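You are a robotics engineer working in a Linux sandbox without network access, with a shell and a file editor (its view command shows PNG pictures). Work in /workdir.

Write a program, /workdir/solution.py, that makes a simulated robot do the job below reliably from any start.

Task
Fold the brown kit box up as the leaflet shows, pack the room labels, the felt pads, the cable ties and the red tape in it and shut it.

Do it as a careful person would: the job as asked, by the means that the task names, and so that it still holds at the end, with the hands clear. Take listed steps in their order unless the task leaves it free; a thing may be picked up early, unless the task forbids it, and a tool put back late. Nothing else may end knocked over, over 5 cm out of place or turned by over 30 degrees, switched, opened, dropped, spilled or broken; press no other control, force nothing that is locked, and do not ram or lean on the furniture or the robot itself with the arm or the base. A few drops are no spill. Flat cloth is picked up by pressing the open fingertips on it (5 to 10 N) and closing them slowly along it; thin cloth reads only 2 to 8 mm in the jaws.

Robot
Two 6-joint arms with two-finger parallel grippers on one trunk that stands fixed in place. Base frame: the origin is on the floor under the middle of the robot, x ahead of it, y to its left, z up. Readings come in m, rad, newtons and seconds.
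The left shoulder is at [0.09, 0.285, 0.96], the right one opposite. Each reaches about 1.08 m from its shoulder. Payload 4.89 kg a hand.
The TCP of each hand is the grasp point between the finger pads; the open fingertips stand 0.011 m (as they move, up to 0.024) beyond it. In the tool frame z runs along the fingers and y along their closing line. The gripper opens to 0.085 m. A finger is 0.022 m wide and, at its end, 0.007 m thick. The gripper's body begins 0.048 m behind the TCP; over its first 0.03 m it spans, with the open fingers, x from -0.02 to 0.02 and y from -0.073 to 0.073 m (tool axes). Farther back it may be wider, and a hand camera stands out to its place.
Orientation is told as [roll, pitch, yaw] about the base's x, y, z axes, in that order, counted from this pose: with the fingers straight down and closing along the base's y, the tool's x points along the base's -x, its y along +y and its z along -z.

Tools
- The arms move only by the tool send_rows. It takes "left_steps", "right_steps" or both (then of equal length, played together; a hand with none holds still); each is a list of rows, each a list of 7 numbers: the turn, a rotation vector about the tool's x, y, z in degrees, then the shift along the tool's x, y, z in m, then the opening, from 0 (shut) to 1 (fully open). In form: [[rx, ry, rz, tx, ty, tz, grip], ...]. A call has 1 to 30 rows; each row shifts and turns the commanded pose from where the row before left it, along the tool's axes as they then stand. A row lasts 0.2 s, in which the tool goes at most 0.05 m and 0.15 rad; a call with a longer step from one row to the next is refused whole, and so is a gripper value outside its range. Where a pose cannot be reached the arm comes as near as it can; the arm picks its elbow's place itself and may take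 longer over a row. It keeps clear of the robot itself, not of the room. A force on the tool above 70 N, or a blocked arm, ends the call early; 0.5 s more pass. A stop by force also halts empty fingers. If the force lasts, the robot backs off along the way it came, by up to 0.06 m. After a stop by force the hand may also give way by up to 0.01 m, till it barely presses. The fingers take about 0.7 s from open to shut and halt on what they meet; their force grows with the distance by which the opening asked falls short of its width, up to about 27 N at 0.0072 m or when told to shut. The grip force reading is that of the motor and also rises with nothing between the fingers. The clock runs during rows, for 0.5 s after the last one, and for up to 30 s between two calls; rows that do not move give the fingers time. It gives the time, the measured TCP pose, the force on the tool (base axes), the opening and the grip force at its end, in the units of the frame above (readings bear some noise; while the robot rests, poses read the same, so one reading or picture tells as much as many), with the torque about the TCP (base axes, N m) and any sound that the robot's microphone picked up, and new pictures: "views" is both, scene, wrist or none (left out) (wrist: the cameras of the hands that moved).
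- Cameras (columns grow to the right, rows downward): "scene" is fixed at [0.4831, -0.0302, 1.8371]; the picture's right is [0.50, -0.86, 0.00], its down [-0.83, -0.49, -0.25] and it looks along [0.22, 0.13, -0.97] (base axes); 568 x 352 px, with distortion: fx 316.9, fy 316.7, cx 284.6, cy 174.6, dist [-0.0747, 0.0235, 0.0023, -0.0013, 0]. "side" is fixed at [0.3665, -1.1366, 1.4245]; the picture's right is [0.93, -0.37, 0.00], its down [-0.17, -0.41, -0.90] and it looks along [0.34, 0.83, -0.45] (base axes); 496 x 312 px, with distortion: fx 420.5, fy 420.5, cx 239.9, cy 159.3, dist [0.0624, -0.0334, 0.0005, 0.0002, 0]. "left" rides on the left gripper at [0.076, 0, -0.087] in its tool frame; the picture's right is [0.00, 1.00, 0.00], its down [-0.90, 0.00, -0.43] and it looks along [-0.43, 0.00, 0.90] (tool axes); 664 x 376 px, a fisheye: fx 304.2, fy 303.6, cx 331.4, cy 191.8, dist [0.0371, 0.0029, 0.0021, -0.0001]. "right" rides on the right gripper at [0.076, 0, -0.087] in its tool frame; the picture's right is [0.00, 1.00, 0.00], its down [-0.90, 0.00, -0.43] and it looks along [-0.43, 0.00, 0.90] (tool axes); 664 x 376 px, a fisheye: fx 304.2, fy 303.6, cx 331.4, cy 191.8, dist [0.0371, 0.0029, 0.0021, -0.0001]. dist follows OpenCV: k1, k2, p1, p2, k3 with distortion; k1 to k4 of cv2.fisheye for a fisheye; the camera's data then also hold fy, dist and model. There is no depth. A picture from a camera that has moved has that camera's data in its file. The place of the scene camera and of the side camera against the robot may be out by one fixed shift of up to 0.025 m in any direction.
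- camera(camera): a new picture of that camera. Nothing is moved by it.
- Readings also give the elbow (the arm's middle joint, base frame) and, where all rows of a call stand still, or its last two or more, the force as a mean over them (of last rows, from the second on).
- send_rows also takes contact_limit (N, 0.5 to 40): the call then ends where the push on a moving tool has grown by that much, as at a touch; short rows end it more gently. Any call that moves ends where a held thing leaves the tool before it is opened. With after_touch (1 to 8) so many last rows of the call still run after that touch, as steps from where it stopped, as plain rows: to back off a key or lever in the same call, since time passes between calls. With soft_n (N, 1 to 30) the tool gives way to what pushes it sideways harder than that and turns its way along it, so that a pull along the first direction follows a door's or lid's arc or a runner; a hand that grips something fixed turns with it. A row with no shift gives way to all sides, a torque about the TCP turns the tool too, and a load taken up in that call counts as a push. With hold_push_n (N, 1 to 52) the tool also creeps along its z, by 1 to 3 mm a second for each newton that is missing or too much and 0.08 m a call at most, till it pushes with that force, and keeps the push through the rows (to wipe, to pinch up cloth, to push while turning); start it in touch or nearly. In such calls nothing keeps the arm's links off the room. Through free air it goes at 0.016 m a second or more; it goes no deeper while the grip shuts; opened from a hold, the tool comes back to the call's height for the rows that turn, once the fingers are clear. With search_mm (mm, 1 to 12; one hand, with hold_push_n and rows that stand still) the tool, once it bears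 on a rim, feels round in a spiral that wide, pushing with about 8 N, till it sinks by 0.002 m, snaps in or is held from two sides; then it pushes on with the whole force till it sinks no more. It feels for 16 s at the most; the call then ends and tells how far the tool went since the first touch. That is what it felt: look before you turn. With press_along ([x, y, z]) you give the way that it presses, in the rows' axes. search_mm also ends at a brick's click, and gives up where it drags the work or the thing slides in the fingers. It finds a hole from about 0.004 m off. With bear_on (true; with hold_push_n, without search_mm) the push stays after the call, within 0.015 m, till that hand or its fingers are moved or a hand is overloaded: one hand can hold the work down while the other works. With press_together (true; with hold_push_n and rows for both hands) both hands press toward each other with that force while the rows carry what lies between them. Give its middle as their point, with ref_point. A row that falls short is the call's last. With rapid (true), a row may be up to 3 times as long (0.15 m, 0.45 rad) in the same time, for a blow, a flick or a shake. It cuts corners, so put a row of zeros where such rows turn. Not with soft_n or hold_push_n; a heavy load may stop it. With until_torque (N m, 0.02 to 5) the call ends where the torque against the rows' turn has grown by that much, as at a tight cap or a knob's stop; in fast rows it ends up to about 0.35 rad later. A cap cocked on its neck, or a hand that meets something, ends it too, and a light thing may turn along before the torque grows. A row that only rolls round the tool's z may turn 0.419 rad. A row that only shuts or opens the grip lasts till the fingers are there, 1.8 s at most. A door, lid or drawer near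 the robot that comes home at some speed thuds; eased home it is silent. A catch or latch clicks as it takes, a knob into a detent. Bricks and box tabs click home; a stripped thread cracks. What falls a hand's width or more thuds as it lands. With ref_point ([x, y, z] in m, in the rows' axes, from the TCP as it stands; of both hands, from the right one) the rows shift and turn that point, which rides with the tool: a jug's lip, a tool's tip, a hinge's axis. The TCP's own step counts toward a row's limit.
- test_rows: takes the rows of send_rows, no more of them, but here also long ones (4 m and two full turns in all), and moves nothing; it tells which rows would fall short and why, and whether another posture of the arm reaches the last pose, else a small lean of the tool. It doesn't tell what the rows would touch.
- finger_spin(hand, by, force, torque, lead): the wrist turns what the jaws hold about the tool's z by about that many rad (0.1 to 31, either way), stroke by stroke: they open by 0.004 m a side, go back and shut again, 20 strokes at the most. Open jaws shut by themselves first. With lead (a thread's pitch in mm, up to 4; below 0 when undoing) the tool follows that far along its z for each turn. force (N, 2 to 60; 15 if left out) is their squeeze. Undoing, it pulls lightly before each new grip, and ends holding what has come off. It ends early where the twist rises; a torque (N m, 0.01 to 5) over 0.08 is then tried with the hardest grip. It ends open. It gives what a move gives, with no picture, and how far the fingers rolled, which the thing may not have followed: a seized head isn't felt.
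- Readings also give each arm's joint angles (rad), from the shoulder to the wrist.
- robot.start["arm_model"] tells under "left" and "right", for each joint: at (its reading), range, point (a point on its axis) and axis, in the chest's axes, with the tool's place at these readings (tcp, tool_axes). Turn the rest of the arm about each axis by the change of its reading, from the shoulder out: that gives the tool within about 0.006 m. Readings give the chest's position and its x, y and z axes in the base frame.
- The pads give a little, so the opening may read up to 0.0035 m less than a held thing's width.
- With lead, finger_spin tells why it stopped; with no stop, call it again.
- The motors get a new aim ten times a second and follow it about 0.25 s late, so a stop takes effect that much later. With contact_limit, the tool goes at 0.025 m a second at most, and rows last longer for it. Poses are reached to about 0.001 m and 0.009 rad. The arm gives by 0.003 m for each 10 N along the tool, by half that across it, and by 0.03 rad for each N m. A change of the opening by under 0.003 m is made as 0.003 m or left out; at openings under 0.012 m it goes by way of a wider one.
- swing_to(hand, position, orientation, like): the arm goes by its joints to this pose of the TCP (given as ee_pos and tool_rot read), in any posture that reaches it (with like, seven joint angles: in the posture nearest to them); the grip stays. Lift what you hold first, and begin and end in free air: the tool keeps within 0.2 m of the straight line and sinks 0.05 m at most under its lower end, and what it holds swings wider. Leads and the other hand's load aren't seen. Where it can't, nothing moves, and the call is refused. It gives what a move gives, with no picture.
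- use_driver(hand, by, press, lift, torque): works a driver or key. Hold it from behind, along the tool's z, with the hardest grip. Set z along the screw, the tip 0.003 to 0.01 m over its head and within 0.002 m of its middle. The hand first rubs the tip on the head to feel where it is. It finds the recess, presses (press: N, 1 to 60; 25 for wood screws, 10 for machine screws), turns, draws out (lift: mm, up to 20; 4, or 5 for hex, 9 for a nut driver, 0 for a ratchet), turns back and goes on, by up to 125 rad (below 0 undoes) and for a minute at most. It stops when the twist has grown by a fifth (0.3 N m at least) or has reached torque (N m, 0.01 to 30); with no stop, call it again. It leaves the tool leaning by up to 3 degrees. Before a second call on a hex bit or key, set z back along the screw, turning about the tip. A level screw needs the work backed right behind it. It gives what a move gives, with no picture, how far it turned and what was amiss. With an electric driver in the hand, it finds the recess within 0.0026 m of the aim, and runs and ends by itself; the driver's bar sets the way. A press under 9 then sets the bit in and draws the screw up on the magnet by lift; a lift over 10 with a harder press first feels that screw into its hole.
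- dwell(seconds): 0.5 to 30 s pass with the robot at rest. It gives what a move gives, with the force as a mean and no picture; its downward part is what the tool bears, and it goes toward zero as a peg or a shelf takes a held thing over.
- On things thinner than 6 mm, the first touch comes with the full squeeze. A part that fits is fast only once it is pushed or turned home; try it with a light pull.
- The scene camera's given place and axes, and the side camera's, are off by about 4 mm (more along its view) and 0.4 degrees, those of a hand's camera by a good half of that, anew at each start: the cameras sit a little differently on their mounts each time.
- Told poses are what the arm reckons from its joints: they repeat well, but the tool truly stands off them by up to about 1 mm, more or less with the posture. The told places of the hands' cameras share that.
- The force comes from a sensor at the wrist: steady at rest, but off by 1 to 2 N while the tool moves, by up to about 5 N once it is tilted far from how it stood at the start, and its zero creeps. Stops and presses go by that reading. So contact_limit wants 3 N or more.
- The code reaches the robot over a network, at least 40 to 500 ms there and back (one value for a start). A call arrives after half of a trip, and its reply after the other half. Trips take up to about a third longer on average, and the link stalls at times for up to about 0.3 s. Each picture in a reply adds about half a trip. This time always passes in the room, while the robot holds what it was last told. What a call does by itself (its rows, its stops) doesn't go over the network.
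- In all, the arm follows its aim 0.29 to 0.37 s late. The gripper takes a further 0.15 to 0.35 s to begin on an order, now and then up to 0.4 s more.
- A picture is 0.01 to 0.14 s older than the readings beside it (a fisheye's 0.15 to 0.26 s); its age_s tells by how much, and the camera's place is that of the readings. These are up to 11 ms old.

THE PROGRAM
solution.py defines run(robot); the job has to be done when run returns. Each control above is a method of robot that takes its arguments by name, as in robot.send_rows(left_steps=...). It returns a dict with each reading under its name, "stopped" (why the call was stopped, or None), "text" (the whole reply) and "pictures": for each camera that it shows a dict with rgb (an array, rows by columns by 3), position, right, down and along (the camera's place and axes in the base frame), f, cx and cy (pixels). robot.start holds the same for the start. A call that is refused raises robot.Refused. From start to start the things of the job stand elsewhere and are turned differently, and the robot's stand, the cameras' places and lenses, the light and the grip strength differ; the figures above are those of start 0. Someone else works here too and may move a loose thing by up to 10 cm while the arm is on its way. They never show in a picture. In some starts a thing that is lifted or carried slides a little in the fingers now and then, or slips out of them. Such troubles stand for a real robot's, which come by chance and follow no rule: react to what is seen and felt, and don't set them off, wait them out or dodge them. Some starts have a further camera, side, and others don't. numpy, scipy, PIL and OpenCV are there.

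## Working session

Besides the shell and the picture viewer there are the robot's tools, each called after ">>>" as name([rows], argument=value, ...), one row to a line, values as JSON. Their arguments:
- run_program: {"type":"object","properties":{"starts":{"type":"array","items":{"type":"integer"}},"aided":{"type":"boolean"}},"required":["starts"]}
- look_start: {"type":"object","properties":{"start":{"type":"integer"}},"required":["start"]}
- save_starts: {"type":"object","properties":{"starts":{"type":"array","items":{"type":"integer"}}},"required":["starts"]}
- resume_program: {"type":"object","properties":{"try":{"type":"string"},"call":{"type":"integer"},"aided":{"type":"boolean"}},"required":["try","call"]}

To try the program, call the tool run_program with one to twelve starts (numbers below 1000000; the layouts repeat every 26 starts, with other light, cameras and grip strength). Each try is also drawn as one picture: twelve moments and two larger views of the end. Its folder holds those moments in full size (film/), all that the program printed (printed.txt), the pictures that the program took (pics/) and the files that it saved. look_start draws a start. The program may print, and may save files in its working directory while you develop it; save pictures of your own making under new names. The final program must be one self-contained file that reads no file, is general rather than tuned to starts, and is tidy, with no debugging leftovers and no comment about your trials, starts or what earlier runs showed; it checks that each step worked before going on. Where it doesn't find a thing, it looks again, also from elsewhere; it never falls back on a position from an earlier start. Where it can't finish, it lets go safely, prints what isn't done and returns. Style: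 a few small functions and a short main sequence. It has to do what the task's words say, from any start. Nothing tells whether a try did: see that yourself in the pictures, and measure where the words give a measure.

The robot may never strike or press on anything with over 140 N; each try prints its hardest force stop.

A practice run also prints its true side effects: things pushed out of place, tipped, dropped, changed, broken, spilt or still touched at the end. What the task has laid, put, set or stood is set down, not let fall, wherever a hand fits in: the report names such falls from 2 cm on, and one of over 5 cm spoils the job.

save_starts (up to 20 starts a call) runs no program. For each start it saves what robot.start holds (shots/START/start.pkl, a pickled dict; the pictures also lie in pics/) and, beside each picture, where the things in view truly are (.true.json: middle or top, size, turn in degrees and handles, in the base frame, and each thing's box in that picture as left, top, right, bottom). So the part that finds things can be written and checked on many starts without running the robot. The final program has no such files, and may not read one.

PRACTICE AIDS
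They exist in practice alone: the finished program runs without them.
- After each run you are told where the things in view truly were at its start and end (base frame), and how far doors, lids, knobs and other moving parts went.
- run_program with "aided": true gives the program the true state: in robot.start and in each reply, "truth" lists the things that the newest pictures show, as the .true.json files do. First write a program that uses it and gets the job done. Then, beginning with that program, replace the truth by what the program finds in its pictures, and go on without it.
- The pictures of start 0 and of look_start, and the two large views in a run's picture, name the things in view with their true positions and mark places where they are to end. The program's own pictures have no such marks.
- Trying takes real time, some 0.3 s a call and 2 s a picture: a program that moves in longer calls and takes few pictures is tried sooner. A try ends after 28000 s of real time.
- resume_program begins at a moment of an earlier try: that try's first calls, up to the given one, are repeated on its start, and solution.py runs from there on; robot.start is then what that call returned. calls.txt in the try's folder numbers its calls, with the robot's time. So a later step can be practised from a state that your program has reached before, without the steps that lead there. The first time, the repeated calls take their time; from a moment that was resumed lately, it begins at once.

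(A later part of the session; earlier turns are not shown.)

```bash
cd /workdir && sed -n 420,880p solution.py
```

```text
        self.shoulder = 1000 * (np.array(job.reply["chest position"]) + job.reply["arm_model"][name]["point"][0])
        self.opening = min(self.width(), 85)
        self.pressing = self.unloaded = None
        self.sync()

    def read(self, what):
        return np.array(self.job.reply[f"{self.name}_{what}"])

    def force(self):
        return self.read("force")

    def width(self):
        return 1000 * float(self.read("gripper_width"))

    def pose(self):
        return 1000 * self.read("ee_pos"), Rotation.from_euler("xyz", self.read("tool_rot")).as_matrix() @ rot(Y, 180)

    def sync(self):
        self.place, self.axes = self.pose()

    def distance(self, place):
        return np.linalg.norm((place - self.shoulder)[:2])

    def spare_reach(self, place, axes):
        wrist = place - 242 * axes[:, 2] - self.shoulder
        flat = np.sqrt(max(wrist[0] ** 2 + wrist[1] ** 2 - 134 ** 2, 0))
        slant = np.arctan2(axes[:, 2] @ heading(bearing(wrist)), -axes[2, 2])
        return 817 - np.hypot(flat - 100 * np.cos(slant), wrist[2] - 100 * np.sin(slant))

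    def blobs(self):
        """Balls that cover the hand as a camera sees it."""
        place, axes = self.pose()
        half = self.width() / 2
        balls = [(0, 0, -60, 30), (0, 0, -100, 48), (80, 0, -98, 32), (0, 0, -160, 52), (0, 0, -242, 70)]
        for side in (1, -1):
            balls += [(0, side * y, z, r) for y, z, r in ((half + 4, 12, 13), (half + 6, -8, 14), (half + 12, -28, 19), (45, -58, 24))]
        return [(place + axes @ ball[:3], ball[3]) for ball in balls]

    def divide(self, way, step, turn):
        place, axes, opening, stops = self.place, self.axes, self.opening, []
        for goal, goal_axes, goal_opening in way:
            shift = np.zeros(3) if goal is None else goal - place
            spin = np.zeros(3) if goal_axes is None else Rotation.from_matrix(axes.T @ goal_axes).as_rotvec()
            opening = opening if goal_opening is None else goal_opening
            count = int(np.ceil(max(np.linalg.norm(shift) / step, np.degrees(np.linalg.norm(spin)) / turn, 1e-3)))
            for _ in range(count):
                place, axes = place + shift / count, axes @ Rotation.from_rotvec(spin / count).as_matrix()
                stops.append((place, axes, opening))
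        return stops

    @staticmethod
    def row(start, goal):
        spin = Rotation.from_matrix(start[1].T @ goal[1]).as_rotvec(degrees=True)
        shift = start[1].T @ (goal[0] - start[0]) / 1000
        return [float(value) for value in (*spin, *shift, goal[2] / 85)]

    def move(self, way, step=45, turn=8, carrying=False, **options):
        """Follows the waypoints. Returns whether a touch that was asked for ended the move."""
        stops = self.divide(way, step, turn)
        self.job.looked = None
        while stops:
            part, stops = stops[:29], stops[29:]
            rows = [self.row(*pair) for pair in zip([(self.place, self.axes), *part], part)]
            self.job.hear(self.job.robot.send_rows(**{f"{self.name}_steps": rows}, views="none", **options))
            self.place, self.axes, self.opening = part[-1]
            stopped = self.job.reply["stopped"]
            if not stopped and "out of reach" not in self.job.reply["text"]:
                continue
            self.sync()
            if stopped and "as much as was asked" in stopped:
                return True
            if not stopped or carrying or "held thing left" not in stopped:
                raise Trouble(stopped or f"the {self.name} hand can't reach")
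            self.job.other(self).bear_down()
            done = re.search(r"row (\d+)", stopped)
            stops = self.divide(part[int(done[1]) - 1 if done else -1:], step, turn) + stops
        return False

    def bear_down(self):
        """Brings a hold up to its force; any stop of either hand slackens it."""
        if self.pressing is None:
            return
        self.sync()
        for _ in range(3):
            change = (self.force() - self.unloaded - 38 * Z) * (0.25, 0.25, 0.45)
            if np.linalg.norm(change) > 1:
                self.move([(self.place + change / 2, None, None), (self.place + change, None, None)] + stay(2))
        require(self.force()[2] - self.unloaded[2] > 25, "the hold is too light")

    def twist(self, place, axes):
        """The wrist's roll at a pose; it can't pass 180 degrees."""
        untilt = Rotation.align_vectors([-Z], [axes[:, 2]])[0]
        return wrap(bearing(untilt.apply(axes[:, 0])) - bearing(self.shoulder - place))

    def travel(self, waypoint, clear=130, carrying=False):
        """Goes to a waypoint over the box, rolling the wrist the way that its joint allows."""
        place, axes, opening = waypoint
        self.leave()
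        start = self.place + Z * max(self.job.table + clear - self.place[2], 0)
        goal = place + Z * max(self.job.table + clear - place[2], 0)
        way = [(start, None, None)]
        first, last = self.twist(start, self.axes), self.twist(goal, axes)
        if abs(last - first) > 120:
            middle = (start + goal) / 2
            side = heading(bearing(self.shoulder - middle) + (first + last) / 2)
            way.append((middle, tool(self.axes[:, 2] + axes[:, 2], side), opening))
        self.move(way + [(goal, axes, opening), waypoint] + stay(4), carrying=carrying)
        self.sync()

    def back_out(self, distance=120):
        self.pressing = None
        self.move([(self.place - distance * self.axes[:, 2], None, None)] + stay(3))
        self.sync()

    def leave(self):
        """Ends a hold."""
        if self.pressing is not None:
            self.pressing = None
            self.move([(self.place + 30 * Z, None, None), (self.place + 130 * Z, None, None)] + stay(3))
            self.sync()


class Job:
    """The robot, and what is known of the table and the box."""

    def __init__(self, robot):
        self.robot, self.reply, self.heard = robot, robot.start, ""
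        self.left, self.right = Arm(self, "left"), Arm(self, "right")
        self.fixed_cameras = [name for name in ("scene", "side") if name in robot.start["pictures"]]
        self.table = TABLE_HEIGHT
        self.state = {"x": 650.0, "y": 0.0, "z": TABLE_HEIGHT, "yaw": 0.0}
        self.stance = self.edge = self.looked = self.last_view = None
        self.goods, self.tints, self.set_folds, self.lifted = {}, {}, set(), set()

    def hear(self, reply):
        self.reply = {**self.reply, **reply}
        self.heard += "".join(re.findall(r"heard.*", reply["text"]))

    def dwell(self, seconds):
        self.hear(self.robot.dwell(seconds=seconds))

    def expect(self, angle, *names):
        self.state.update(dict.fromkeys(names, angle))

    def follow(self, arm, box_direction):
        """Takes the box to be where the wall between the fingers has drawn the hand."""
        direction = self.direction(box_direction)
        shift = direction * (direction @ (arm.pose()[0] - arm.place))
        self.state.update(x=self.state["x"] + shift[0], y=self.state["y"] + shift[1])

    def other(self, arm):
        return self.right if arm is self.left else self.left

    def packer(self):
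        return getattr(self, self.stance.packer)

    def point(self, box_point):
        return np.array([self.state["x"], self.state["y"], self.table]) + self.direction(box_point)

    def direction(self, box_vector):
        return rot(Z, self.state["yaw"]) @ box_vector

    def at(self, tip, axes, opening=0, pad=None):
        """The waypoint that puts the fingertips, or the one toward pad, at a box-frame point."""
        side = 0 if pad is None else np.sign(axes[:, 1] @ pad)
        tcp = np.asarray(tip, float) - axes @ (0, side * opening / 2, tip_length(opening))
        return self.point(tcp), self.direction(axes), opening

    def view(self, camera, centre, half=420):
        self.hear(self.robot.camera(camera=camera))
        blobs = self.left.blobs() + self.right.blobs()
        centre = (*centre[:2], self.state["z"])
        self.last_view = View(camera, self.reply["pictures"][camera], centre, half, blobs, self.edge, self.tints.get(camera))
        self.tints.setdefault(camera, self.last_view.tint)
        return self.last_view


# ---------------------------------------------------------------- finding the box

def camera_over(arm, point, side, height, slant=0):
    """A waypoint from which the hand's camera looks down on a point, or as near as the arm gets."""
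    tilt = rot(np.cross(Z, side), slant)
    axes = tilt @ tool(0.14 * side - Z, side)
    place = point + height * tilt @ Z - axes @ (76, 0, -87)
    while arm.spare_reach(place, axes) < 15:
        place = place + 10 * heading(bearing(arm.shoulder - place))
    return place, axes, 0


def freedom(job):
    """What may have changed since the last look, and by how much."""
    loose = [name for name in PANELS if name != "base" and "tab" not in name and name not in job.set_folds]
    return {"x": 10, "y": 10, "yaw": 3, **{name: 4 if abs(job.state.get(name, 0)) > 5 else 0.7 for name in loose}}


def locate(job, view, scan=()):
    """Fits the box to a view, from where it was and from where its shape now matches best."""
    fits = []
    for start in (job.state, search_box(view, job.state, job.state["yaw"] + np.arange(-12, 13, 4))[1]):
        for name in scan:
            start = {**start, name: scan_fold(view, start, name)}
        fits.append(fit_box([view], start, {**freedom(job), **dict.fromkeys(scan, 8)}))
    state, support = max(fits, key=lambda fit: fit[1])
    if support > 40:
        job.state = state
    return support > 40


def search_room(job, camera="scene"):
    """Finds the box anywhere on the table, with a fixed camera."""
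    view = job.view(camera, (650, -100), 750)
    score, state = search_box(view, {**job.state, "x": 650.0, "y": -100.0}, range(0, 360, 5))
    require(score > 0.7, "the box is not to be seen")
    job.state = fit_box([view], state, {"x": 20, "y": 20, "yaw": 5})[0]
    return view


def look(job, arm, y, scan=(), slant=0):
    """Looks at the box from above and updates its place and folds, unless nothing has moved."""
    if job.looked == (arm, y) and not scan:
        return
    if (arm.name, 0) not in job.state:
        calibrate(job, arm, y)
    clear = OVER_LID if job.state.get("back wall", 0) > 20 and arm is job.right else 130
    x = 55 if any("right" in name for name in scan) else 0
    for _ in range(2):
        arm.travel(camera_over(arm, job.point((x, y, 0)), job.direction(X), 315, slant), clear)
        if locate(job, job.view(arm.name, job.point((0, 70, 0))), scan):
            job.looked = arm, y
            return
        search_room(job)
    raise Trouble("the box is not where it was seen")


def park(job, arm):
    """Takes a hand to its own side, out of the other's way and out of the picture."""
    outward = heading(job.stance.parks[arm.name])
    arm.travel((arm.shoulder + 500 * outward + 40 * Z, tool(-Z, -outward), 0))


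def calibrate(job, arm, y):
    """Looks at the blank from three sides, to learn how the hand's camera sits."""
    views = []
    for turn in (-85, 0, 85):
        point = job.point((0, y, 0))
        side = heading(bearing(arm.shoulder - point) + turn)
        arm.travel(camera_over(arm, point + 30 * side, side, 300))
        views.append(job.view(arm.name, job.point((0, 70, 0))))
        before = job.point((0, 70, 0))
        require(locate(job, views[-1]), "the blank is not where it was seen")
        require(len(views) == 1 or np.linalg.norm(job.point((0, 70, 0)) - before) < 12, "the blank has moved")
    mount = {(arm.name, i): 3 if i < 3 else 0.25 for i in range(6)}
    folds = {name: 4 for name in PANELS if abs(job.state.get(name, 0)) > 5}
    job.expect(0, *PANELS.keys() - folds)
    job.state = fit_box(views, job.state, {"x": 10, "y": 10, "yaw": 3, **mount, **folds})[0]


def feel_table(job, arm):
    """Touches the lid lightly, for the table's height."""
    arm.travel(job.at((0, 200, 40), DOWN))
    require(arm.move([job.at((0, 200, -25), DOWN)], step=3, contact_limit=4), "no table was felt")
    job.table = arm.pose()[0][2] - tip_length(0) - CARD
    arm.back_out()


def survey(job):
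    """Finds the blank, the table's edge and height, and roughly the goods."""
    if not job.stance:
        search_room(job)
        job.stance = SQUARE if job.left.distance(job.point((0, 0, 0))) < 1020 else ASKEW
    for arm in (job.left, job.right):
        park(job, arm)
    scene = search_room(job)
    in_scene = fit_box([scene], job.state, {"x": 20, "y": 20, "yaw": 5, "z": 15})[0]
    job.edge = find_edge([scene], in_scene)
    calibrate(job, job.right, 110)
    feel_table(job, job.right)
    error = box_frame(job.state)[1] - box_frame(in_scene)[1]
    if np.linalg.norm(error) > 45:
        raise Trouble("the blank has moved")
    for i, value in enumerate(scene.axes.T @ error):
        job.state["scene", i] = job.state.get(("scene", i), 0) + value
    job.edge = find_edge([scene], job.state)
    for name in GOODS:
        job.goods[name] = find_good(job, scene, name)
    if job.stance is SQUARE:
        park(job, job.right)
        calibrate(job, job.left, -30)


# ---------------------------------------------------------------- holding and placing

def hold(job, arm, station):
    """Presses the card on the table with shut fingers that lean away from the work."""
    spot, lean, _ = job.stance.holds[station]
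    camera = 180 if np.hypot(*lean) < 0.7 else 50
    leans = [rot(Z, turn) @ (*lean, 0) for turn in (0, 15, -15, 30, -30, 45, -45)]
    options = [tool(lean - Z, rot(Z, camera) @ lean) for lean in leans]
    axes = max(options, key=lambda axes: min(arm.spare_reach(*job.at((*spot, 130), axes)[:2]), 25))
    arm.travel(job.at((*spot, 130), axes))
    arm.move([job.at((*spot, 17), axes)] + stay(3))
    arm.unloaded = arm.force()
    require(arm.move([job.at((*spot, -7), axes)], step=3, contact_limit=4), "nothing to hold on to")
    arm.pressing = job.point((*spot, 0))
    arm.bear_down()


def home(job, station):
    """The box's working place and yaw: near the edge, where both hands reach, and clear of the goods."""
    inward, along = heading(job.edge[0]), heading(job.edge[0] + 90)
    goods = [good["place"] @ along for good in job.goods.values() if good]
    farthest, gap = job.stance.sideways
    sideways = min([farthest] + [place - gap for place in goods if place > 150])
    distance = job.stance.holds[station].distance
    if not distance:
        return inward * min(735, job.edge[1] + 114) + along * sideways, job.edge[0] + 180
    sideways -= job.left.shoulder @ along
    ray = along * sideways + inward * np.sqrt(distance ** 2 - sideways ** 2)
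    return job.left.shoulder + ray, bearing(ray) - 90


def is_placed(job, station):
    place, yaw = home(job, station)
    slack = 10 if job.stance.holds[station].distance else 16
    return np.linalg.norm((job.point((0, 0, 0)) - place)[:2]) < slack and abs(wrap(job.state["yaw"] - yaw)) < 5


def carry_box(job, arm, place, yaw):
    """Takes the box by a standing side and slides it to a new place. It makes wide turns away from the goods."""
    def on_side(x, z, opening=0):
        return job.at((SIGN[job.stance.handle] * x, 0, z), tool(-Z, Y), opening)

    arm.travel(on_side(104, 110, 70))
    arm.move([on_side(104, 25, 70), on_side(96.5, 18, 40)] + stay(2))
    arm.move([on_side(96.5, 14)] + stay(5))
    require(1.5 < arm.width() < 6, "the side is not between the fingers")
    detour = heading(job.edge[0] - 90) * (90 if abs(wrap(yaw - job.state["yaw"])) > 40 else 0)
    job.state.update(x=place[0], y=place[1], yaw=yaw)
    goal = on_side(96.5, 15)
    arm.move([(goal[0] + detour, *goal[1:]), goal] + stay(1), step=10, turn=2.3)
    arm.move([on_side(100, 20, 60)] + stay(3) + [on_side(100, 110, 60)])


def drag_blank(job, arm, shift):
    """Draws the flat blank along under two fingertips."""
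    axes = tool(-Z, Y)
    arm.travel(job.at((30, 60, 14), axes, 85))
    require(arm.move([job.at((30, 60, -8), axes, 85)], step=3, contact_limit=4), "the blank was not felt")
    start = arm.place - 2 * Z
    arm.move([(start, None, None), (start + shift, None, None)] + stay(1), step=10)
    arm.back_out()


def prepare(job, station):
    """Has the box in its place, held by one hand and freshly seen. Returns the other hand."""
    name, y = STATIONS[station]
    arm, spot = getattr(job, name), job.stance.holds[station].spot
    holder = job.other(arm)
    for _ in range(5):
        look(job, arm, y)
        if station != "first" and not is_placed(job, station):
            park(job, job.left)
            carry_box(job, job.right, *home(job, station))
        elif spot and (holder.pressing is None or np.linalg.norm(holder.pressing - job.point((*spot, 0))) > 15):
            hold(job, holder, station)
        else:
            return arm
    raise Trouble("the box won't stay in its place")


# ---------------------------------------------------------------- folding

class Flap:
    """Waypoints for the outer one of two open fingers at a flap of the flat blank."""

    def __init__(self, job, foot, outward, length, camera_side):
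        self.job, self.foot, self.outward, self.length = job, np.array([*foot, 0]), outward, length
        self.axes = tool(-Z - 0.05 * outward, camera_side)

    def at(self, out, z, opening=85):
        return self.job.at(self.foot + out * self.outward + z * Z, self.axes, opening, self.outward)

    def arc(self, angle, short, dz=0, opening=85):
        """On the circle that the flap sweeps, so much short of its edge."""
        out, up, _ = (self.length - short) * heading(angle)
        return self.at(out, CARD / 2 + up + dz, opening)

    def behind(self, angle, opening=85):
        """On the flap's outer face."""
        out, up, _ = (self.length - 9.5) * heading(angle) + CARD / 2 * heading(angle - 90)
        return self.at(out, CARD / 2 + up, opening)

    def lift(self, arm):
        """Presses the pad against the cut edge and carries the edge up to 60 degrees."""
        edge = self.length
        arm.travel(self.at(edge + 8, 12))
        zero = arm.force()
        way = [self.at(edge + 7, 4)] + [self.at(edge + out, -3) for out in (6, 3, -1.5, -6)] + stay(3)
        way += [self.at(edge - 6, 3), self.at(edge - 6, 10)] + [self.arc(angle, 6, -2) for angle in range(18, 61, 6)]
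        arm.move(way + stay(2))
        require(np.linalg.norm(arm.force() - zero) > 3, "the edge did not come up")

    def slide_under(self, arm):
        """Gets under a flap that stands off the table already, and takes it to 60 degrees."""
        arm.travel(self.at(self.length + 8, 30))
        way = [self.at(self.length + 8, 5), self.at(self.length - 12, 5)]
        arm.move(way + [self.behind(angle) for angle in (20, 35, 50, 60)], step=20)

    def pick_up(self, arm, *folds):
        if sum(self.job.state.get(name, 0) for name in folds) < 12:
            self.lift(arm)
        else:
            self.slide_under(arm)

    def push_over(self, arm, top, seconds, narrow=35):
        """Folds the flap on to an angle, keeps it there for the crease to set, and eases it back."""
        angles = np.linspace(70, top, 14)
        arm.move([self.behind(angle, np.interp(angle, [80, 130], [85, narrow])) for angle in angles] + stay(2))
        if seconds:
            self.job.dwell(seconds)
        out = self.length * heading(top / 2)[0] + 12
        way = [self.behind(angle, narrow) for angle in np.linspace(top, top / 2, 7)]
        arm.move(way + [self.at(out, 55, narrow), self.at(out, 110, narrow)])

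    def take(self, arm, name, wall):
        """Creases the flap at a wall's end, lets it spring half open and takes it by its faces, upright."""
        edge = self.length
        self.pick_up(arm, name, wall)
        self.job.expect(36, name)
        arm.move([self.arc(angle, 4, -1) for angle in (68, 76, 84)] + stay(2))
        arm.move([self.arc(angle, 1, -1) for angle in (70, 55, 40)] + [self.at(edge + 9, 45)], step=15)
        self.axes = tool(-Z, self.axes[:, 0])
        way = [(1.07, 0.21, 70), (0.8, 0.21, 60), (0.45, 0.36, 40), (0.18, 0.45, 15), (0.05, 0.46, 0)]
        arm.move([self.at(1.07 * edge, 45, 70)] + stay(2) + [self.at(o * edge, z * edge, w) for o, z, w in way] + stay(4), step=10)
        require(1.5 < arm.width() < 6, "the flap is not between the fingers")

    def take_in_the_air(self, arm):
        """Takes a flap that hangs over the table's edge by its faces, and turns it upright."""
        def holding(angle, opening=0, back=0):
            out, up, _ = heading(angle)
            along = out * self.outward + up * Z
            tcp = self.foot + (1 + back) * self.outward + CARD * Z + (21 + tip_length(0)) * along
            return self.job.point(tcp), self.job.direction(tool(-along, self.axes[:, 0])), opening

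        arm.travel(holding(25, 85, 50))
        arm.move([holding(25, 85)] + stay(2) + stay(6, 0), step=15)
        require(1.5 < arm.width() < 6, "the flap is not between the fingers")
        arm.move([holding(angle) for angle in range(30, 91, 5)] + stay(2))


def stand_flap(job, name, station, flap, top, least, seconds=10, narrow=35):
    """Folds a flap past upright until it stays at the least angle or more."""
    for extra in (0, 6, 12):
        arm = prepare(job, station)
        flap.pick_up(arm, name)
        flap.push_over(arm, top + extra, seconds, narrow)
        job.expect(0.58 * top if seconds else 0.5 * top, name)
        look(job, arm, STATIONS[station][1], [name])
        if job.state[name] >= least:
            return
    require(job.state[name] >= least - 6, f"the {name} does not stay up")
```

```bash
cd /workdir && sed -n 880,1338p solution.py
```

```text
    require(job.state[name] >= least - 6, f"the {name} does not stay up")


def way_into_reach(job):
    """The shift that brings the blank into reach, and its first side off the table's edge, where no finger gets at it."""
    if job.stance is ASKEW:
        spot = job.point((*ASKEW.holds["first"].spot, 0))
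        return heading(bearing(job.left.shoulder - spot)) * max(job.left.distance(spot) - 1025, 0)
    distance = depth(job.edge, job.point((0, 0, 0))) + job.edge[1]
    inside = depth(job.edge, job.point((151, 50, 0)))
    return -heading(job.edge[0]) * (distance - 810 if distance > 850 else (inside + 30) * (abs(inside) < 15))


def draw_near(job):
    for _ in range(5):
        look(job, job.right, STATIONS["first"][1])
        shift = way_into_reach(job)
        if job.state.get(f"{job.stance.handle} side", 0) > 12 or np.linalg.norm(shift) < 14:
            return
        park(job, job.left)
        drag_blank(job, job.right, shift / 0.66)


def fold_side(job, side):
    first = side == job.stance.handle
    if first:
        draw_near(job)
    flap = Flap(job, (SIGN[side] * 96.5, 50), SIGN[side] * X, 54.5, Y)
    stand_flap(job, f"{side} side", "first" if first else "back", flap, 155, 83)


def fold_ear(job, side, end):
    """Sweeps an ear round with the outer finger, then squeezes it toward its side."""
    name, mirror = f"{side} {end} ear", np.array([SIGN[side], SIGN[end], 1])
    arm, axes = prepare(job, end), tool(-Z, Y * mirror)

    def sweep(angle, opening=85, z=17):
        corner = (96.5, 83.2, z) + min(48 - angle / 5, 42) * heading(angle + 90) + CARD / 2 * heading(angle)
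        return job.at(mirror * (corner + 11 * Y), axes, opening, X * mirror)

    def squeeze(x, y, opening, z=17):
        return job.at(mirror * (x, y, z), axes, opening, -X * mirror)

    arm.travel(sweep(-50, z=100))
    arm.move([sweep(-50)] + stay(1) + [sweep(angle) for angle in range(-20, 101, 8)] + stay(1))
    arm.move([sweep(100, opening) for opening in (65, 45, 25, 0)] + stay(2) + [squeeze(62, 101, 0)] + stay(1))
    arm.move([squeeze(64, 101, 28), squeeze(66, 101, 56)] + stay(3), step=12)
    require(arm.width() > 52, "the fingers did not open")
    arm.move([squeeze(66, 84, 56), squeeze(74, 58, 44), squeeze(72, 58, 26)] + stay(2), step=12)
    job.dwell(8)
    arm.move([squeeze(70, 58, 42), squeeze(66, 58, 54)] + stay(2))
    arm.move([squeeze(66, 104, 54), squeeze(62, 104, 54, 100)], step=20)
    job.expect(87, name)
    look(job, arm, STATIONS[end][1], [name])
    require(job.state[name] > 45, f"the {name} did not stay in")
    job.expect(87, name)
    job.set_folds.add(name)


def swing_wall(job, arm, outward, radius, grip, angles, lean=0):
    """Carries a wall round its hinge by the flap at its end, which the fingers hold upright."""
    way = []
    for angle in angles:
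        axes = rot(np.cross(outward, Z), lean * angle) @ DOWN
        out, up, _ = radius * heading(angle)
        way.append(job.at((86.5 + out) * outward + (CARD / 2 + up) * Z - grip * axes[:, 2], axes))
    arm.move(way + stay(2))
    require(arm.width() > 1.5, "the flap has slipped from the fingers")


def raise_front_wall(job):
    arm = prepare(job, "wall")
    handle = Flap(job, (0, -145), -Y, 56, X)
    if depth(job.edge, job.point((0, -145, 0))) < -60:
        handle.take_in_the_air(arm)
    else:
        handle.take(arm, "inner wall", "front wall")
    swing_wall(job, arm, -Y, 60.5, 19, range(6, 91, 6), 1 / 6)
    swing_wall(job, arm, -Y, 60.5, 17, (75, 60, 50), 1 / 6)
    arm.move(stay(4, 50) + [(arm.place + 70 * Z, None, None)], step=15)
    job.state.update({"front wall": 42, "wall top": 5, "inner wall": 36})
    look(job, arm, STATIONS["front"][1], ["front wall"])
    require(job.state["front wall"] > 25, "the front wall fell back")


def roll_front_wall(job):
    """Rolls the inner wall over the ears: one fingertip leads it round, the other backs the wall."""
    arm = prepare(job, "front")

    def fingertips(inner, outer):
        span = np.subtract(inner, outer)
        return job.at((0, *inner), rot(X, bearing(span)) @ DOWN, np.linalg.norm(span), Y)

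    inner = [(-125, 82), (-95, 85), (-70, 80), (-49, 68), (-47, 58), (-50, 41), (-55, 34), (-62, 29), (-70, 25), (-78, 24), (-83, 24)]
    outer = [(-175, 40), (-145, 38), (-115, 37), (-89, 39), (-88, 41), (-88, 38), (-88, 34), (-88, 29), (-88, 25), (-88, 24), (-83, 24)]
    arm.travel(fingertips((-165, 76), (-212, 37)))
    for pair in zip(inner, outer):
        arm.move([fingertips(*pair)] + stay(2), step=8)
    arm.move(stay(2))
    require(7 < arm.width() < 13, "the inner wall is not down")
    seat_tabs(job, arm)
    job.expect(90, "front wall", "wall top", "inner wall")
    look(job, arm, STATIONS["front"][1], ["front wall"])
    require(job.state["front wall"] > 80, "the tabs are not in their slots")
    job.set_folds |= {"front wall", "wall top", "inner wall", "right side", "left side"}
    job.expect(90, *job.set_folds)


def seat_tabs(job, arm):
    """Presses the rolled wall down with the knuckles, while the pads keep the tabs over their slots."""
    def astride(z, opening, lean=46):
        side = SIGN[job.stance.handle]
        return job.at((-10 * side, -83, z), rot(Y, lean * side) @ DOWN, opening)

    job.heard = ""
    job.follow(arm, Y)
    arm.move(stay(5, 14) + [astride(27, 14, 20), astride(30, 14), astride(16, 14)] + stay(2))
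    arm.move([astride(16, 8.8)] + stay(4))
    for z in np.arange(10, -20, -2.5):
        job.follow(arm, Y)
        arm.move([astride(z, 8.8)] + stay(3))
        push = arm.force()[2]
        if push > 30 and job.heard.count("click") < 2:
            arm.move(stay(4, 0) + stay(5, 8.8))
        if push > 50:
            break
    job.dwell(8)
    arm.move([astride(12, 8.8)] + stay(2) + [astride(15, 14)] + stay(4))
    arm.move([astride(30, 14), astride(30, 30)] + stay(3) + [astride(30, 30, 0), astride(130, 30, 0)])


def raise_back_wall(job):
    """Folds the back wall up with the lid on it, and lays the lid back down for its own flaps."""
    arm = prepare(job, "raise")
    handle = Flap(job, (0, 304.5), Y, 44.5, X)
    handle.take(arm, "flap", "back wall")
    swing_wall(job, arm, Y, 220, 14, range(6, 91, 6))
    swing_wall(job, arm, Y, 220, 13, range(84, -1, -6))
    hold(job, job.other(arm), "lid")
    arm.move([(arm.place - 2 * Z, None, None)] + stay(3) + stay(4, 55) + [(arm.place + 100 * Z, None, None)])
    job.expect(52, "flap")


def fold_wing(job, side):
    flap = Flap(job, (SIGN[side] * 92, 262), SIGN[side] * X, 47, Y if job.stance is SQUARE else -Y)
    stand_flap(job, f"{side} wing", "lid", flap, 157, 85)


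def fold_flap(job):
    """The flap keeps some of its spring: that is what holds the lid shut."""
    stand_flap(job, "flap", "lid", Flap(job, (0, 304.5), Y, 44.5, X), 105, 40, seconds=0, narrow=60)


# ---------------------------------------------------------------- the lid

def rising(degrees):
    """The direction that points toward the lid's end and rises by an angle."""
    return rot(X, degrees) @ Y


def on_lid(wall, lid, distance, outside=0):
    """A point on the lid, so far from its hinge, for these folds of the back wall and the lid."""
    return (0, 86.5, CARD / 2) + 55 * rising(wall) + distance * rising(wall + lid) + outside * rising(wall + lid - 90)


def grab_front_wall(job, arm):
    """Steadies the box by its front wall, with the hand leaning out of the lid's way."""
    axes = rot(Y, 45) @ DOWN
    arm.travel(job.at((45, -83, 28) - 110 * axes[:, 2], axes, 40))
    arm.move([job.at((45, -83, 28), axes, 40)] + stay(2) + stay(6, 0))
    require(7 < arm.width() < 13, "the front wall is not between the fingers")


def release_front_wall(arm):
    arm.move(stay(4, 28))
    arm.back_out(130)


def open_lid(job):
    """Folds the back wall and the lid up, so that they stand open."""
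    arm = prepare(job, "open")
    holder = job.other(arm)
    holder.leave()
    look(job, arm, STATIONS["open"][1], ["back wall"])
    grab_front_wall(job, holder)
    axes = tool(-rising(50), Y)

    def push(wall, lid, distance):
        return job.at(on_lid(wall, lid, distance, 2) - 11 * rising(140), axes)

    def wedge(wall, lid):
        return job.at(on_lid(wall, lid, 163) - 13 * rising(140) - 20 * rising(50), axes)

    arm.travel(job.at((0, 380, 150), axes))
    arm.move([job.at((0, 360, 9), axes), job.at((0, 318, 9), axes)] + stay(2), step=30)
    way = [wedge(*folds) for folds in ((9, 0), (20, 3), (28, 6), (36, 9))]
    way += [push(wall, 10, distance) for wall, distance in ((45, 140), (55, 135), (65, 130), (75, 125), (82, 120), (90, 120))]
    arm.move(way + [push(90, 25, 120), push(90, 38, 120)], step=30)
    job.dwell(8)
    arm.move([push(90, 20, 120)] + [push(wall, 10, 120) for wall in (90, 75, 60, 45)] + [job.at((0, 340, 130), axes)])
    release_front_wall(holder)
    park(job, job.other(job.packer()))
    job.state.update({"back wall": 42, "lid": 18})
    look(job, job.packer(), -100, ["back wall"])
    require(job.state["back wall"] > 25, "the lid does not stand open")


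def astride_hinge(job, rise, y=89, z=48):
    """The lower finger backs the wall; the upper one bears the lid down as the hand rises."""
    return job.at((0, y, z), tool(-rising(rise), X), 85, -Z)


def bring_lid_over(job, arm):
    def push(wall, lid, distance, rise):
        bulge = 7 * max(0, np.sin(np.radians(rise + 90 - wall - lid)))
        return job.at(on_lid(wall, lid, distance, 2 + bulge), tool(-rising(rise), X), 85, Z)

    arm.travel(job.at((0, 330, 150), tool(-rising(30), X), 85), OVER_LID)
    grab_front_wall(job, job.other(arm))
    arm.move([push(40, 10, 100, 30)] + stay(1))
    job.state.update({"back wall": 70, "lid": 55})
    way = [(55, 12, 100, 30), (70, 14, 95, 35), (82, 16, 90, 40), (90, 22, 85, 45), (90, 35, 80, 50), (90, 48, 78, 54)]
    arm.move([push(*stop) for stop in way] + [astride_hinge(job, 57)] + stay(2), step=20)
    release_front_wall(job.other(arm))


def at_front(job, y, z, rise):
    """The left hand's waypoint at the box's front, leaning as far as it must to reach."""
    slant = job.stance.slant
    return job.at((slant, y, z + 7 * np.sin(np.radians(slant))), rot(Y, slant) @ tool(-rising(rise), -Y))


def tuck_flap(job, arm, widest):
    """Bends the flap in, with the lid open by an angle at most, and leads it down behind the front wall."""
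    def on_flap(gap, flap):
        gap = min(gap, widest)
        tip = on_lid(90, 90 - gap, 163) + 28 * rising(180 - gap + flap) + CARD / 2 * rising(90 - gap + flap)
        return at_front(job, *(tip - 11 * rising(13))[1:], 103)

    arm.travel(at_front(job, -150, 190, 103))
    arm.move([on_flap(32, 25)] + stay(2))
    for stop in ((28, 55), (27, 70), (27, 85), (27, 98), (25, 106), (20, 106), (16, 106), (13, 106)):
        arm.move([on_flap(*stop)] + stay(2), step=8)
    job.other(arm).move([astride_hinge(job, 76)] + stay(3), turn=3)
    arm.move([at_front(job, -105, 70, 103), at_front(job, -105, 125, 103)], step=20)


def press_lid(job, arm):
    arm.travel(at_front(job, -70, 125, 90))
    arm.move([at_front(job, -74, 100, 90)] + stay(2), step=20)
    zero = arm.force()
    require(not arm.move([at_front(job, -79, 64, 90)], step=4, contact_limit=15), "the flap is not behind the wall")
    for z in range(57, 35, -3):
        arm.move([at_front(job, -79, z, 90)] + stay(3))
        if arm.force()[2] - zero[2] > 30:
            break
    job.dwell(10)
    arm.move([at_front(job, -79, 70, 90), at_front(job, -130, 170, 90)], step=20)


def lid_gap(job, arm):
    """The angle by which the lid stands open, seen from the side."""
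    look(job, arm, -40, ["back wall", "lid", "flap"], slant=40)
    return 180 - job.state["back wall"] - job.state["lid"]


def shut_lid(job):
    """One hand brings the lid over and backs the wall; the other tucks the flap in and presses."""
    back, front = job.right, job.left
    gap = lid_gap(job, front) if job.state["back wall"] > 60 else 90
    if gap > 40:
        look(job, job.packer(), -100)
        bring_lid_over(job, back)
    else:
        back.travel(astride_hinge(job, 57, 160, 150))
        back.move([astride_hinge(job, 57, 105, 52), astride_hinge(job, 57)] + stay(2), step=15)
    if gap > 10:
        tuck_flap(job, front, gap)
    press_lid(job, front)
    back.move([astride_hinge(job, 70, 100, 55), astride_hinge(job, 68, 160, 150)], step=20)
    park(job, back)
    job.expect(90, "back wall", "lid", "flap", "right back ear", "left back ear")
    require(lid_gap(job, front) < 6, "the lid does not stay shut")


# ---------------------------------------------------------------- packing

SLOTS = {"felt pads": (-40, 27, 0), "red tape": (-35, -32, -90), "room labels": (38, 29, 0), "cable ties": (38, -28, 0)}


def grip_over(job, arm, good, z, opening):
    """The waypoint with the fingertips across a good, so high over its foot.

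    Far out to the left, where a wall may stand, the hand leans to keep the forearm in.
    """
    toward = bearing(arm.shoulder - good["place"])
    lean = np.clip((good["place"][1] - 420) / 4.2, 0, 12)
    axes = rot(X, lean) @ tool(-Z, heading(toward + wrap(good["yaw"] - toward, 180)))
    tips = good["place"] + (job.table + CARD + z) * Z + lean / 6 * Y
    return tips - tip_length(good["size"][1]) * axes[:, 2], axes, opening


def freest_yaw(job, view, good):
    """The way to take a round good that leaves the fingers the most room."""
    pads = np.array([(x, side * y, 0) for x in range(-14, 15, 4) for y in range(38, 56, 3) for side in (1, -1)])
    middle = good["place"] + (job.state["z"] + 15) * Z

    def room(yaw):
        spots = view.spots(middle + pads @ rot(Z, yaw).T, job.state)[None]
        return (sample(view.table, spots) + 0.8 * sample(~view.seen, spots)).mean() - 0.001 * abs(yaw - good["yaw"])

    return max(good["yaw"] + np.arange(-90, 90, 10), key=room)


def seek(job, arm, name, good=None):
    """The clearest sight of a good: the given one, or one from high over the tray or the box, or a fixed camera's."""
    for y in (-320, -60):
        if good and good["fit"] > 0.85:
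            return good
        point = job.point((0, y, 0))
        arm.travel(camera_over(arm, point, heading(bearing(arm.shoulder - point)), 340))
        good = clearest([good, find_good(job, job.view(arm.name, point), name)])
    if not good:
        park(job, arm)
        good = clearest([find_good(job, job.view(camera, point, 600), name) for camera in job.fixed_cameras])
    require(good, f"the {name} can't be seen")
    return good


def hover(job, arm, name):
    """Looks at a good from close over it, until it is seen twice in the same place."""
    seen = job.goods.pop(name, None) or seek(job, arm, name)
    for _ in range(5):
        good = seen
        arm.travel(grip_over(job, arm, good, 115, min(good["size"][1] + 24, 85)))
        seen = seek(job, arm, name, find_good(job, job.view(arm.name, good["place"], 220), name))
        if seen["size"][0] == seen["size"][1]:
            seen["yaw"] = freest_yaw(job, job.last_view, {**seen, "yaw": good["yaw"]})
        if np.linalg.norm(seen["place"] - good["place"]) < 8:
            break
    job.goods[name] = seen
    return seen


def is_packed(job, good):
    """Whether a good lies on the box's floor, clear of where the lid's wings and flap come down."""
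    corners = good_solid(good["name"], good["size"], *good["place"][:2], good["yaw"], 0) - job.point((0, 0, 0))
    x, y, _ = (corners @ box_frame(job.state)[0]).T
    return abs(x).max() < 87 and y.min() > -72 and y.max() < 74


def carry_good(job, arm, good):
    """Takes a good to its place in the box. Returns whether the fingers had room to take it."""
    name, width = good["name"], good["size"][1]
    x, y, turn = SLOTS[name]
    grip = grip_over(job, arm, good, 7, min(width + 22, 85))
    pitch = -np.degrees(np.arcsin(grip[1][2, 0]))

    def put(z, opening):
        return *job.at((x, y, z), rot(Z, turn) @ rot(Y, pitch) @ DOWN, width)[:2], opening

    arm.travel(grip_over(job, arm, good, 70, grip[2]))
    if arm.move([grip], step=5, contact_limit=8):
        return False
    arm.move(stay(5, 0))
    require(abs(arm.width() - width) < 5, f"the {name} is not between the fingers")
    del job.goods[name]
    job.lifted.add(name)
    arm.travel(put(40, 0), clear=100, carrying=True)
    arm.move([put(8, 0)], step=4, contact_limit=4, carrying=True)
    require(arm.width() > width - 8, f"the {name} has slipped")
    arm.move(stay(4, width + 9) + [put(110, None)])
    job.goods[name] = {**good, "place": job.point((x, y, 0)) * (1, 1, 0), "yaw": job.state["yaw"] + turn}
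    return True


def nudge_good(job, arm, good):
    """Slides a good out of a tight place, with the fingertips pressed on its top."""
    arm.travel(grip_over(job, arm, {**good, "yaw": good["yaw"] + 90}, 70, 30), clear=0)
    require(arm.move([(arm.place - 70 * Z, None, None)], step=4, contact_limit=3), f"the {good['name']} was not felt")
    way = (job.point((0, 0, 0)) - good["place"]) * (1, 1, 0)
    start = arm.place - Z
    arm.move([(start, None, None), (start + 22 * way / np.linalg.norm(way), None, None)] + stay(1), step=5)
    arm.back_out()


def pack(job, name):
    """A good that has slipped into the box is taken up again and set down, if the fingers have room."""
    arm = job.packer()
    for _ in range(5):
        good = hover(job, arm, name)
        if is_packed(job, good) and name not in job.lifted:
            return
        if not carry_good(job, arm, good) and not is_packed(job, good):
            nudge_good(job, arm, good)
        job.lifted.discard(name)
    raise Trouble(f"the {name} does not lie in the box")


def check_goods(job):
    """Sees once more, box and goods in one picture, that all lie inside; a doubtful one gets a closer look."""
    look(job, job.packer(), -100)
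    job.goods = {name: find_good(job, job.last_view, name) for name in GOODS}
    for name, good in list(job.goods.items()):
        if not (good and is_packed(job, good)):
            pack(job, name)


# ---------------------------------------------------------------- the job

def let_go(job):
    """Sets down what is carried, opens the fingers and draws both hands back along them."""
    for arm in sorted((job.left, job.right), key=lambda arm: arm.pressing is not None):
        try:
            if arm.opening == 0 and arm.width() > 15:
                arm.move([(np.array([*arm.place[:2], job.table + 25]), None, None)], step=4, contact_limit=4)
            if arm.pose()[0][2] < job.table + 200:
                if arm.pressing is None:
                    arm.move(stay(2, min(max(arm.width() + 10, 30), 85)))
                arm.back_out(100)
        except (Trouble, job.robot.Refused) as trouble:
            print(f"The {arm.name} hand is not clear: {trouble}")


def attempt(job, step, *details, tries=4):
    """Does a step, and begins it again after a trouble."""
    title = " ".join([step.__name__.replace("_", " "), *details])
    for _ in range(tries):
        try:
            return step(job, *details)
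        except (Trouble, job.robot.Refused) as trouble:
            print(f"{title}: {trouble}")
            let_go(job)
    raise Trouble(title)


def run(robot):
    job = Job(robot)
    try:
        attempt(job, survey)
        for side in sorted(HANDS, key=lambda side: side != job.stance.handle):
            attempt(job, fold_side, side)
        for end in ("back", "front"):
            for side in ("right", "left"):
                attempt(job, fold_ear, side, end)
        attempt(job, raise_front_wall)
        attempt(job, roll_front_wall)
        attempt(job, raise_back_wall)
        for side in ("left", "right"):
            attempt(job, fold_wing, side)
        attempt(job, fold_flap)
        attempt(job, open_lid)
        for name in GOODS:
            attempt(job, pack, name)
        attempt(job, check_goods)
        attempt(job, shut_lid)
        print("The box is folded, packed and shut.")
    except Trouble as step:
        print(f"Not done: {step}, and the steps after it.")
```

View /workdir/runs/066_start322/film.png

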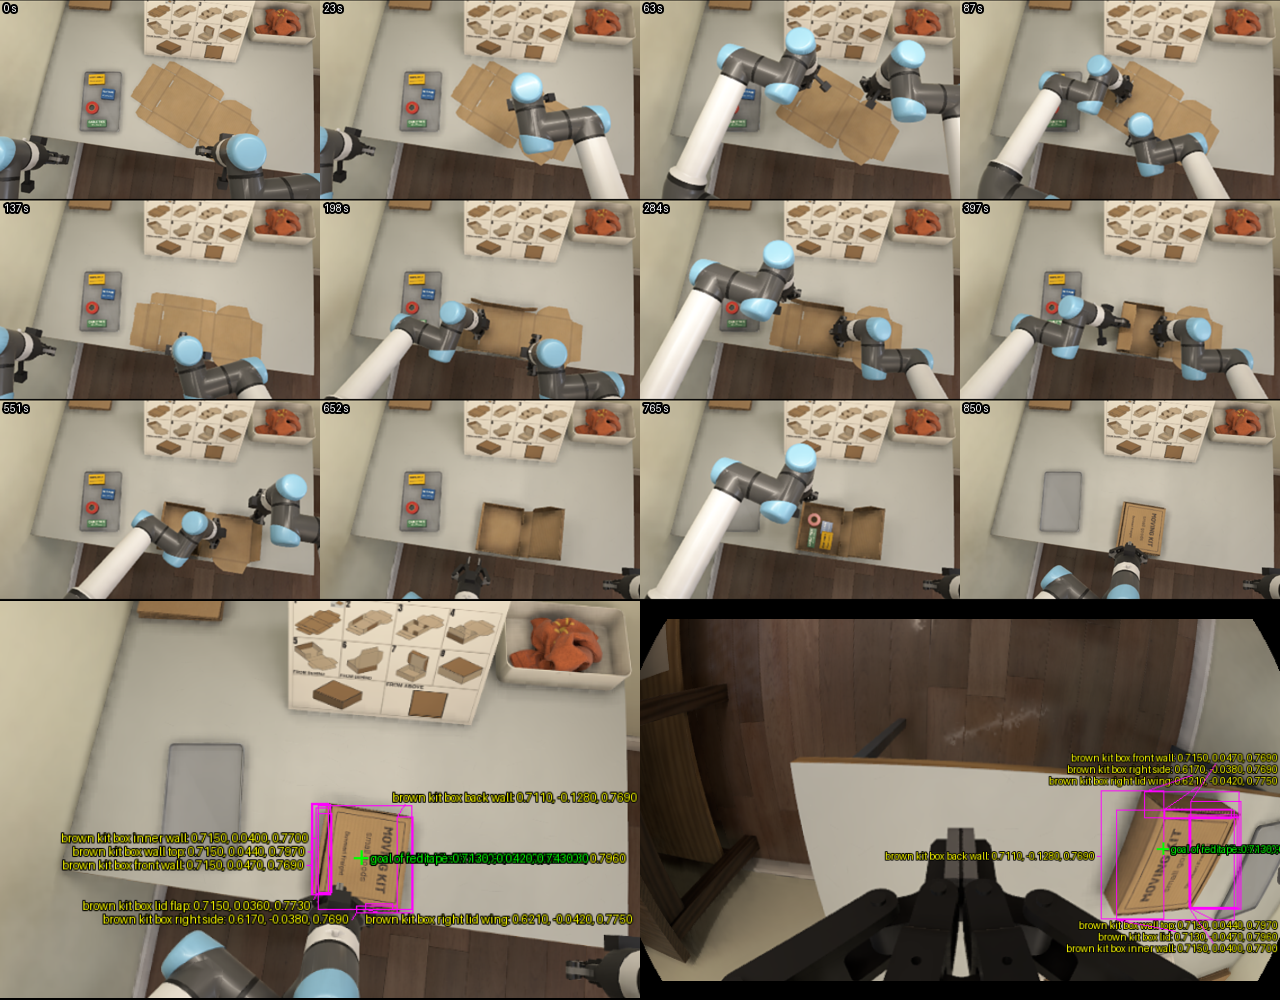

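```bash
cd /workdir && python3 - <<'E'
import cv2, numpy as np
names=['262','264','272','274','277','285','287','296','298','306','309']
ims=[]
for n in names:
    im=cv2.imread(f'runs/066_start322/pics/{n}_left.png')
    cv2.putText(im,n,(10,25),0,0.8,(0,255,255),2)
    ims.append(im)
ims.append(np.zeros_like(ims[0]))
rows=[np.hstack(ims[i:i+3]) for i in range(0,12,3)]
cv2.imwrite('/tmp/m322.png',cv2.resize(np.vstack(rows),None,fx=0.85,fy=0.85,interpolation=cv2.INTER_AREA))
E
sed -n 258,312p runs/066_start322/calls.txt | cut -c1-220
```

```text
258 764.6 s send_rows
259 764.7 s camera
260 771.0 s send_rows
261 774.3 s send_rows
262 778.2 s send_rows
263 779.7 s send_rows
264 783.5 s send_rows
265 785.5 s send_rows
266 787.4 s send_rows
267 791.8 s send_rows
268 793.4 s send_rows
269 795.3 s send_rows
270 796.9 s send_rows
271 798.3 s send_rows
272 799.7 s send_rows
273 801.0 s send_rows
274 802.6 s send_rows
275 804.2 s send_rows
276 805.8 s send_rows
277 808.5 s send_rows
278 810.3 s send_rows
279 812.7 s send_rows
280 814.2 s send_rows
281 817.0 s send_rows
282 818.6 s send_rows
283 820.1 s send_rows
284 821.7 s send_rows
285 823.3 s send_rows
286 824.9 s send_rows
287 826.4 s send_rows
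288 837.1 s dwell
289 839.5 s send_rows
290 841.7 s send_rows
291 845.2 s send_rows
292 849.6 s send_rows
293 849.8 s camera
```

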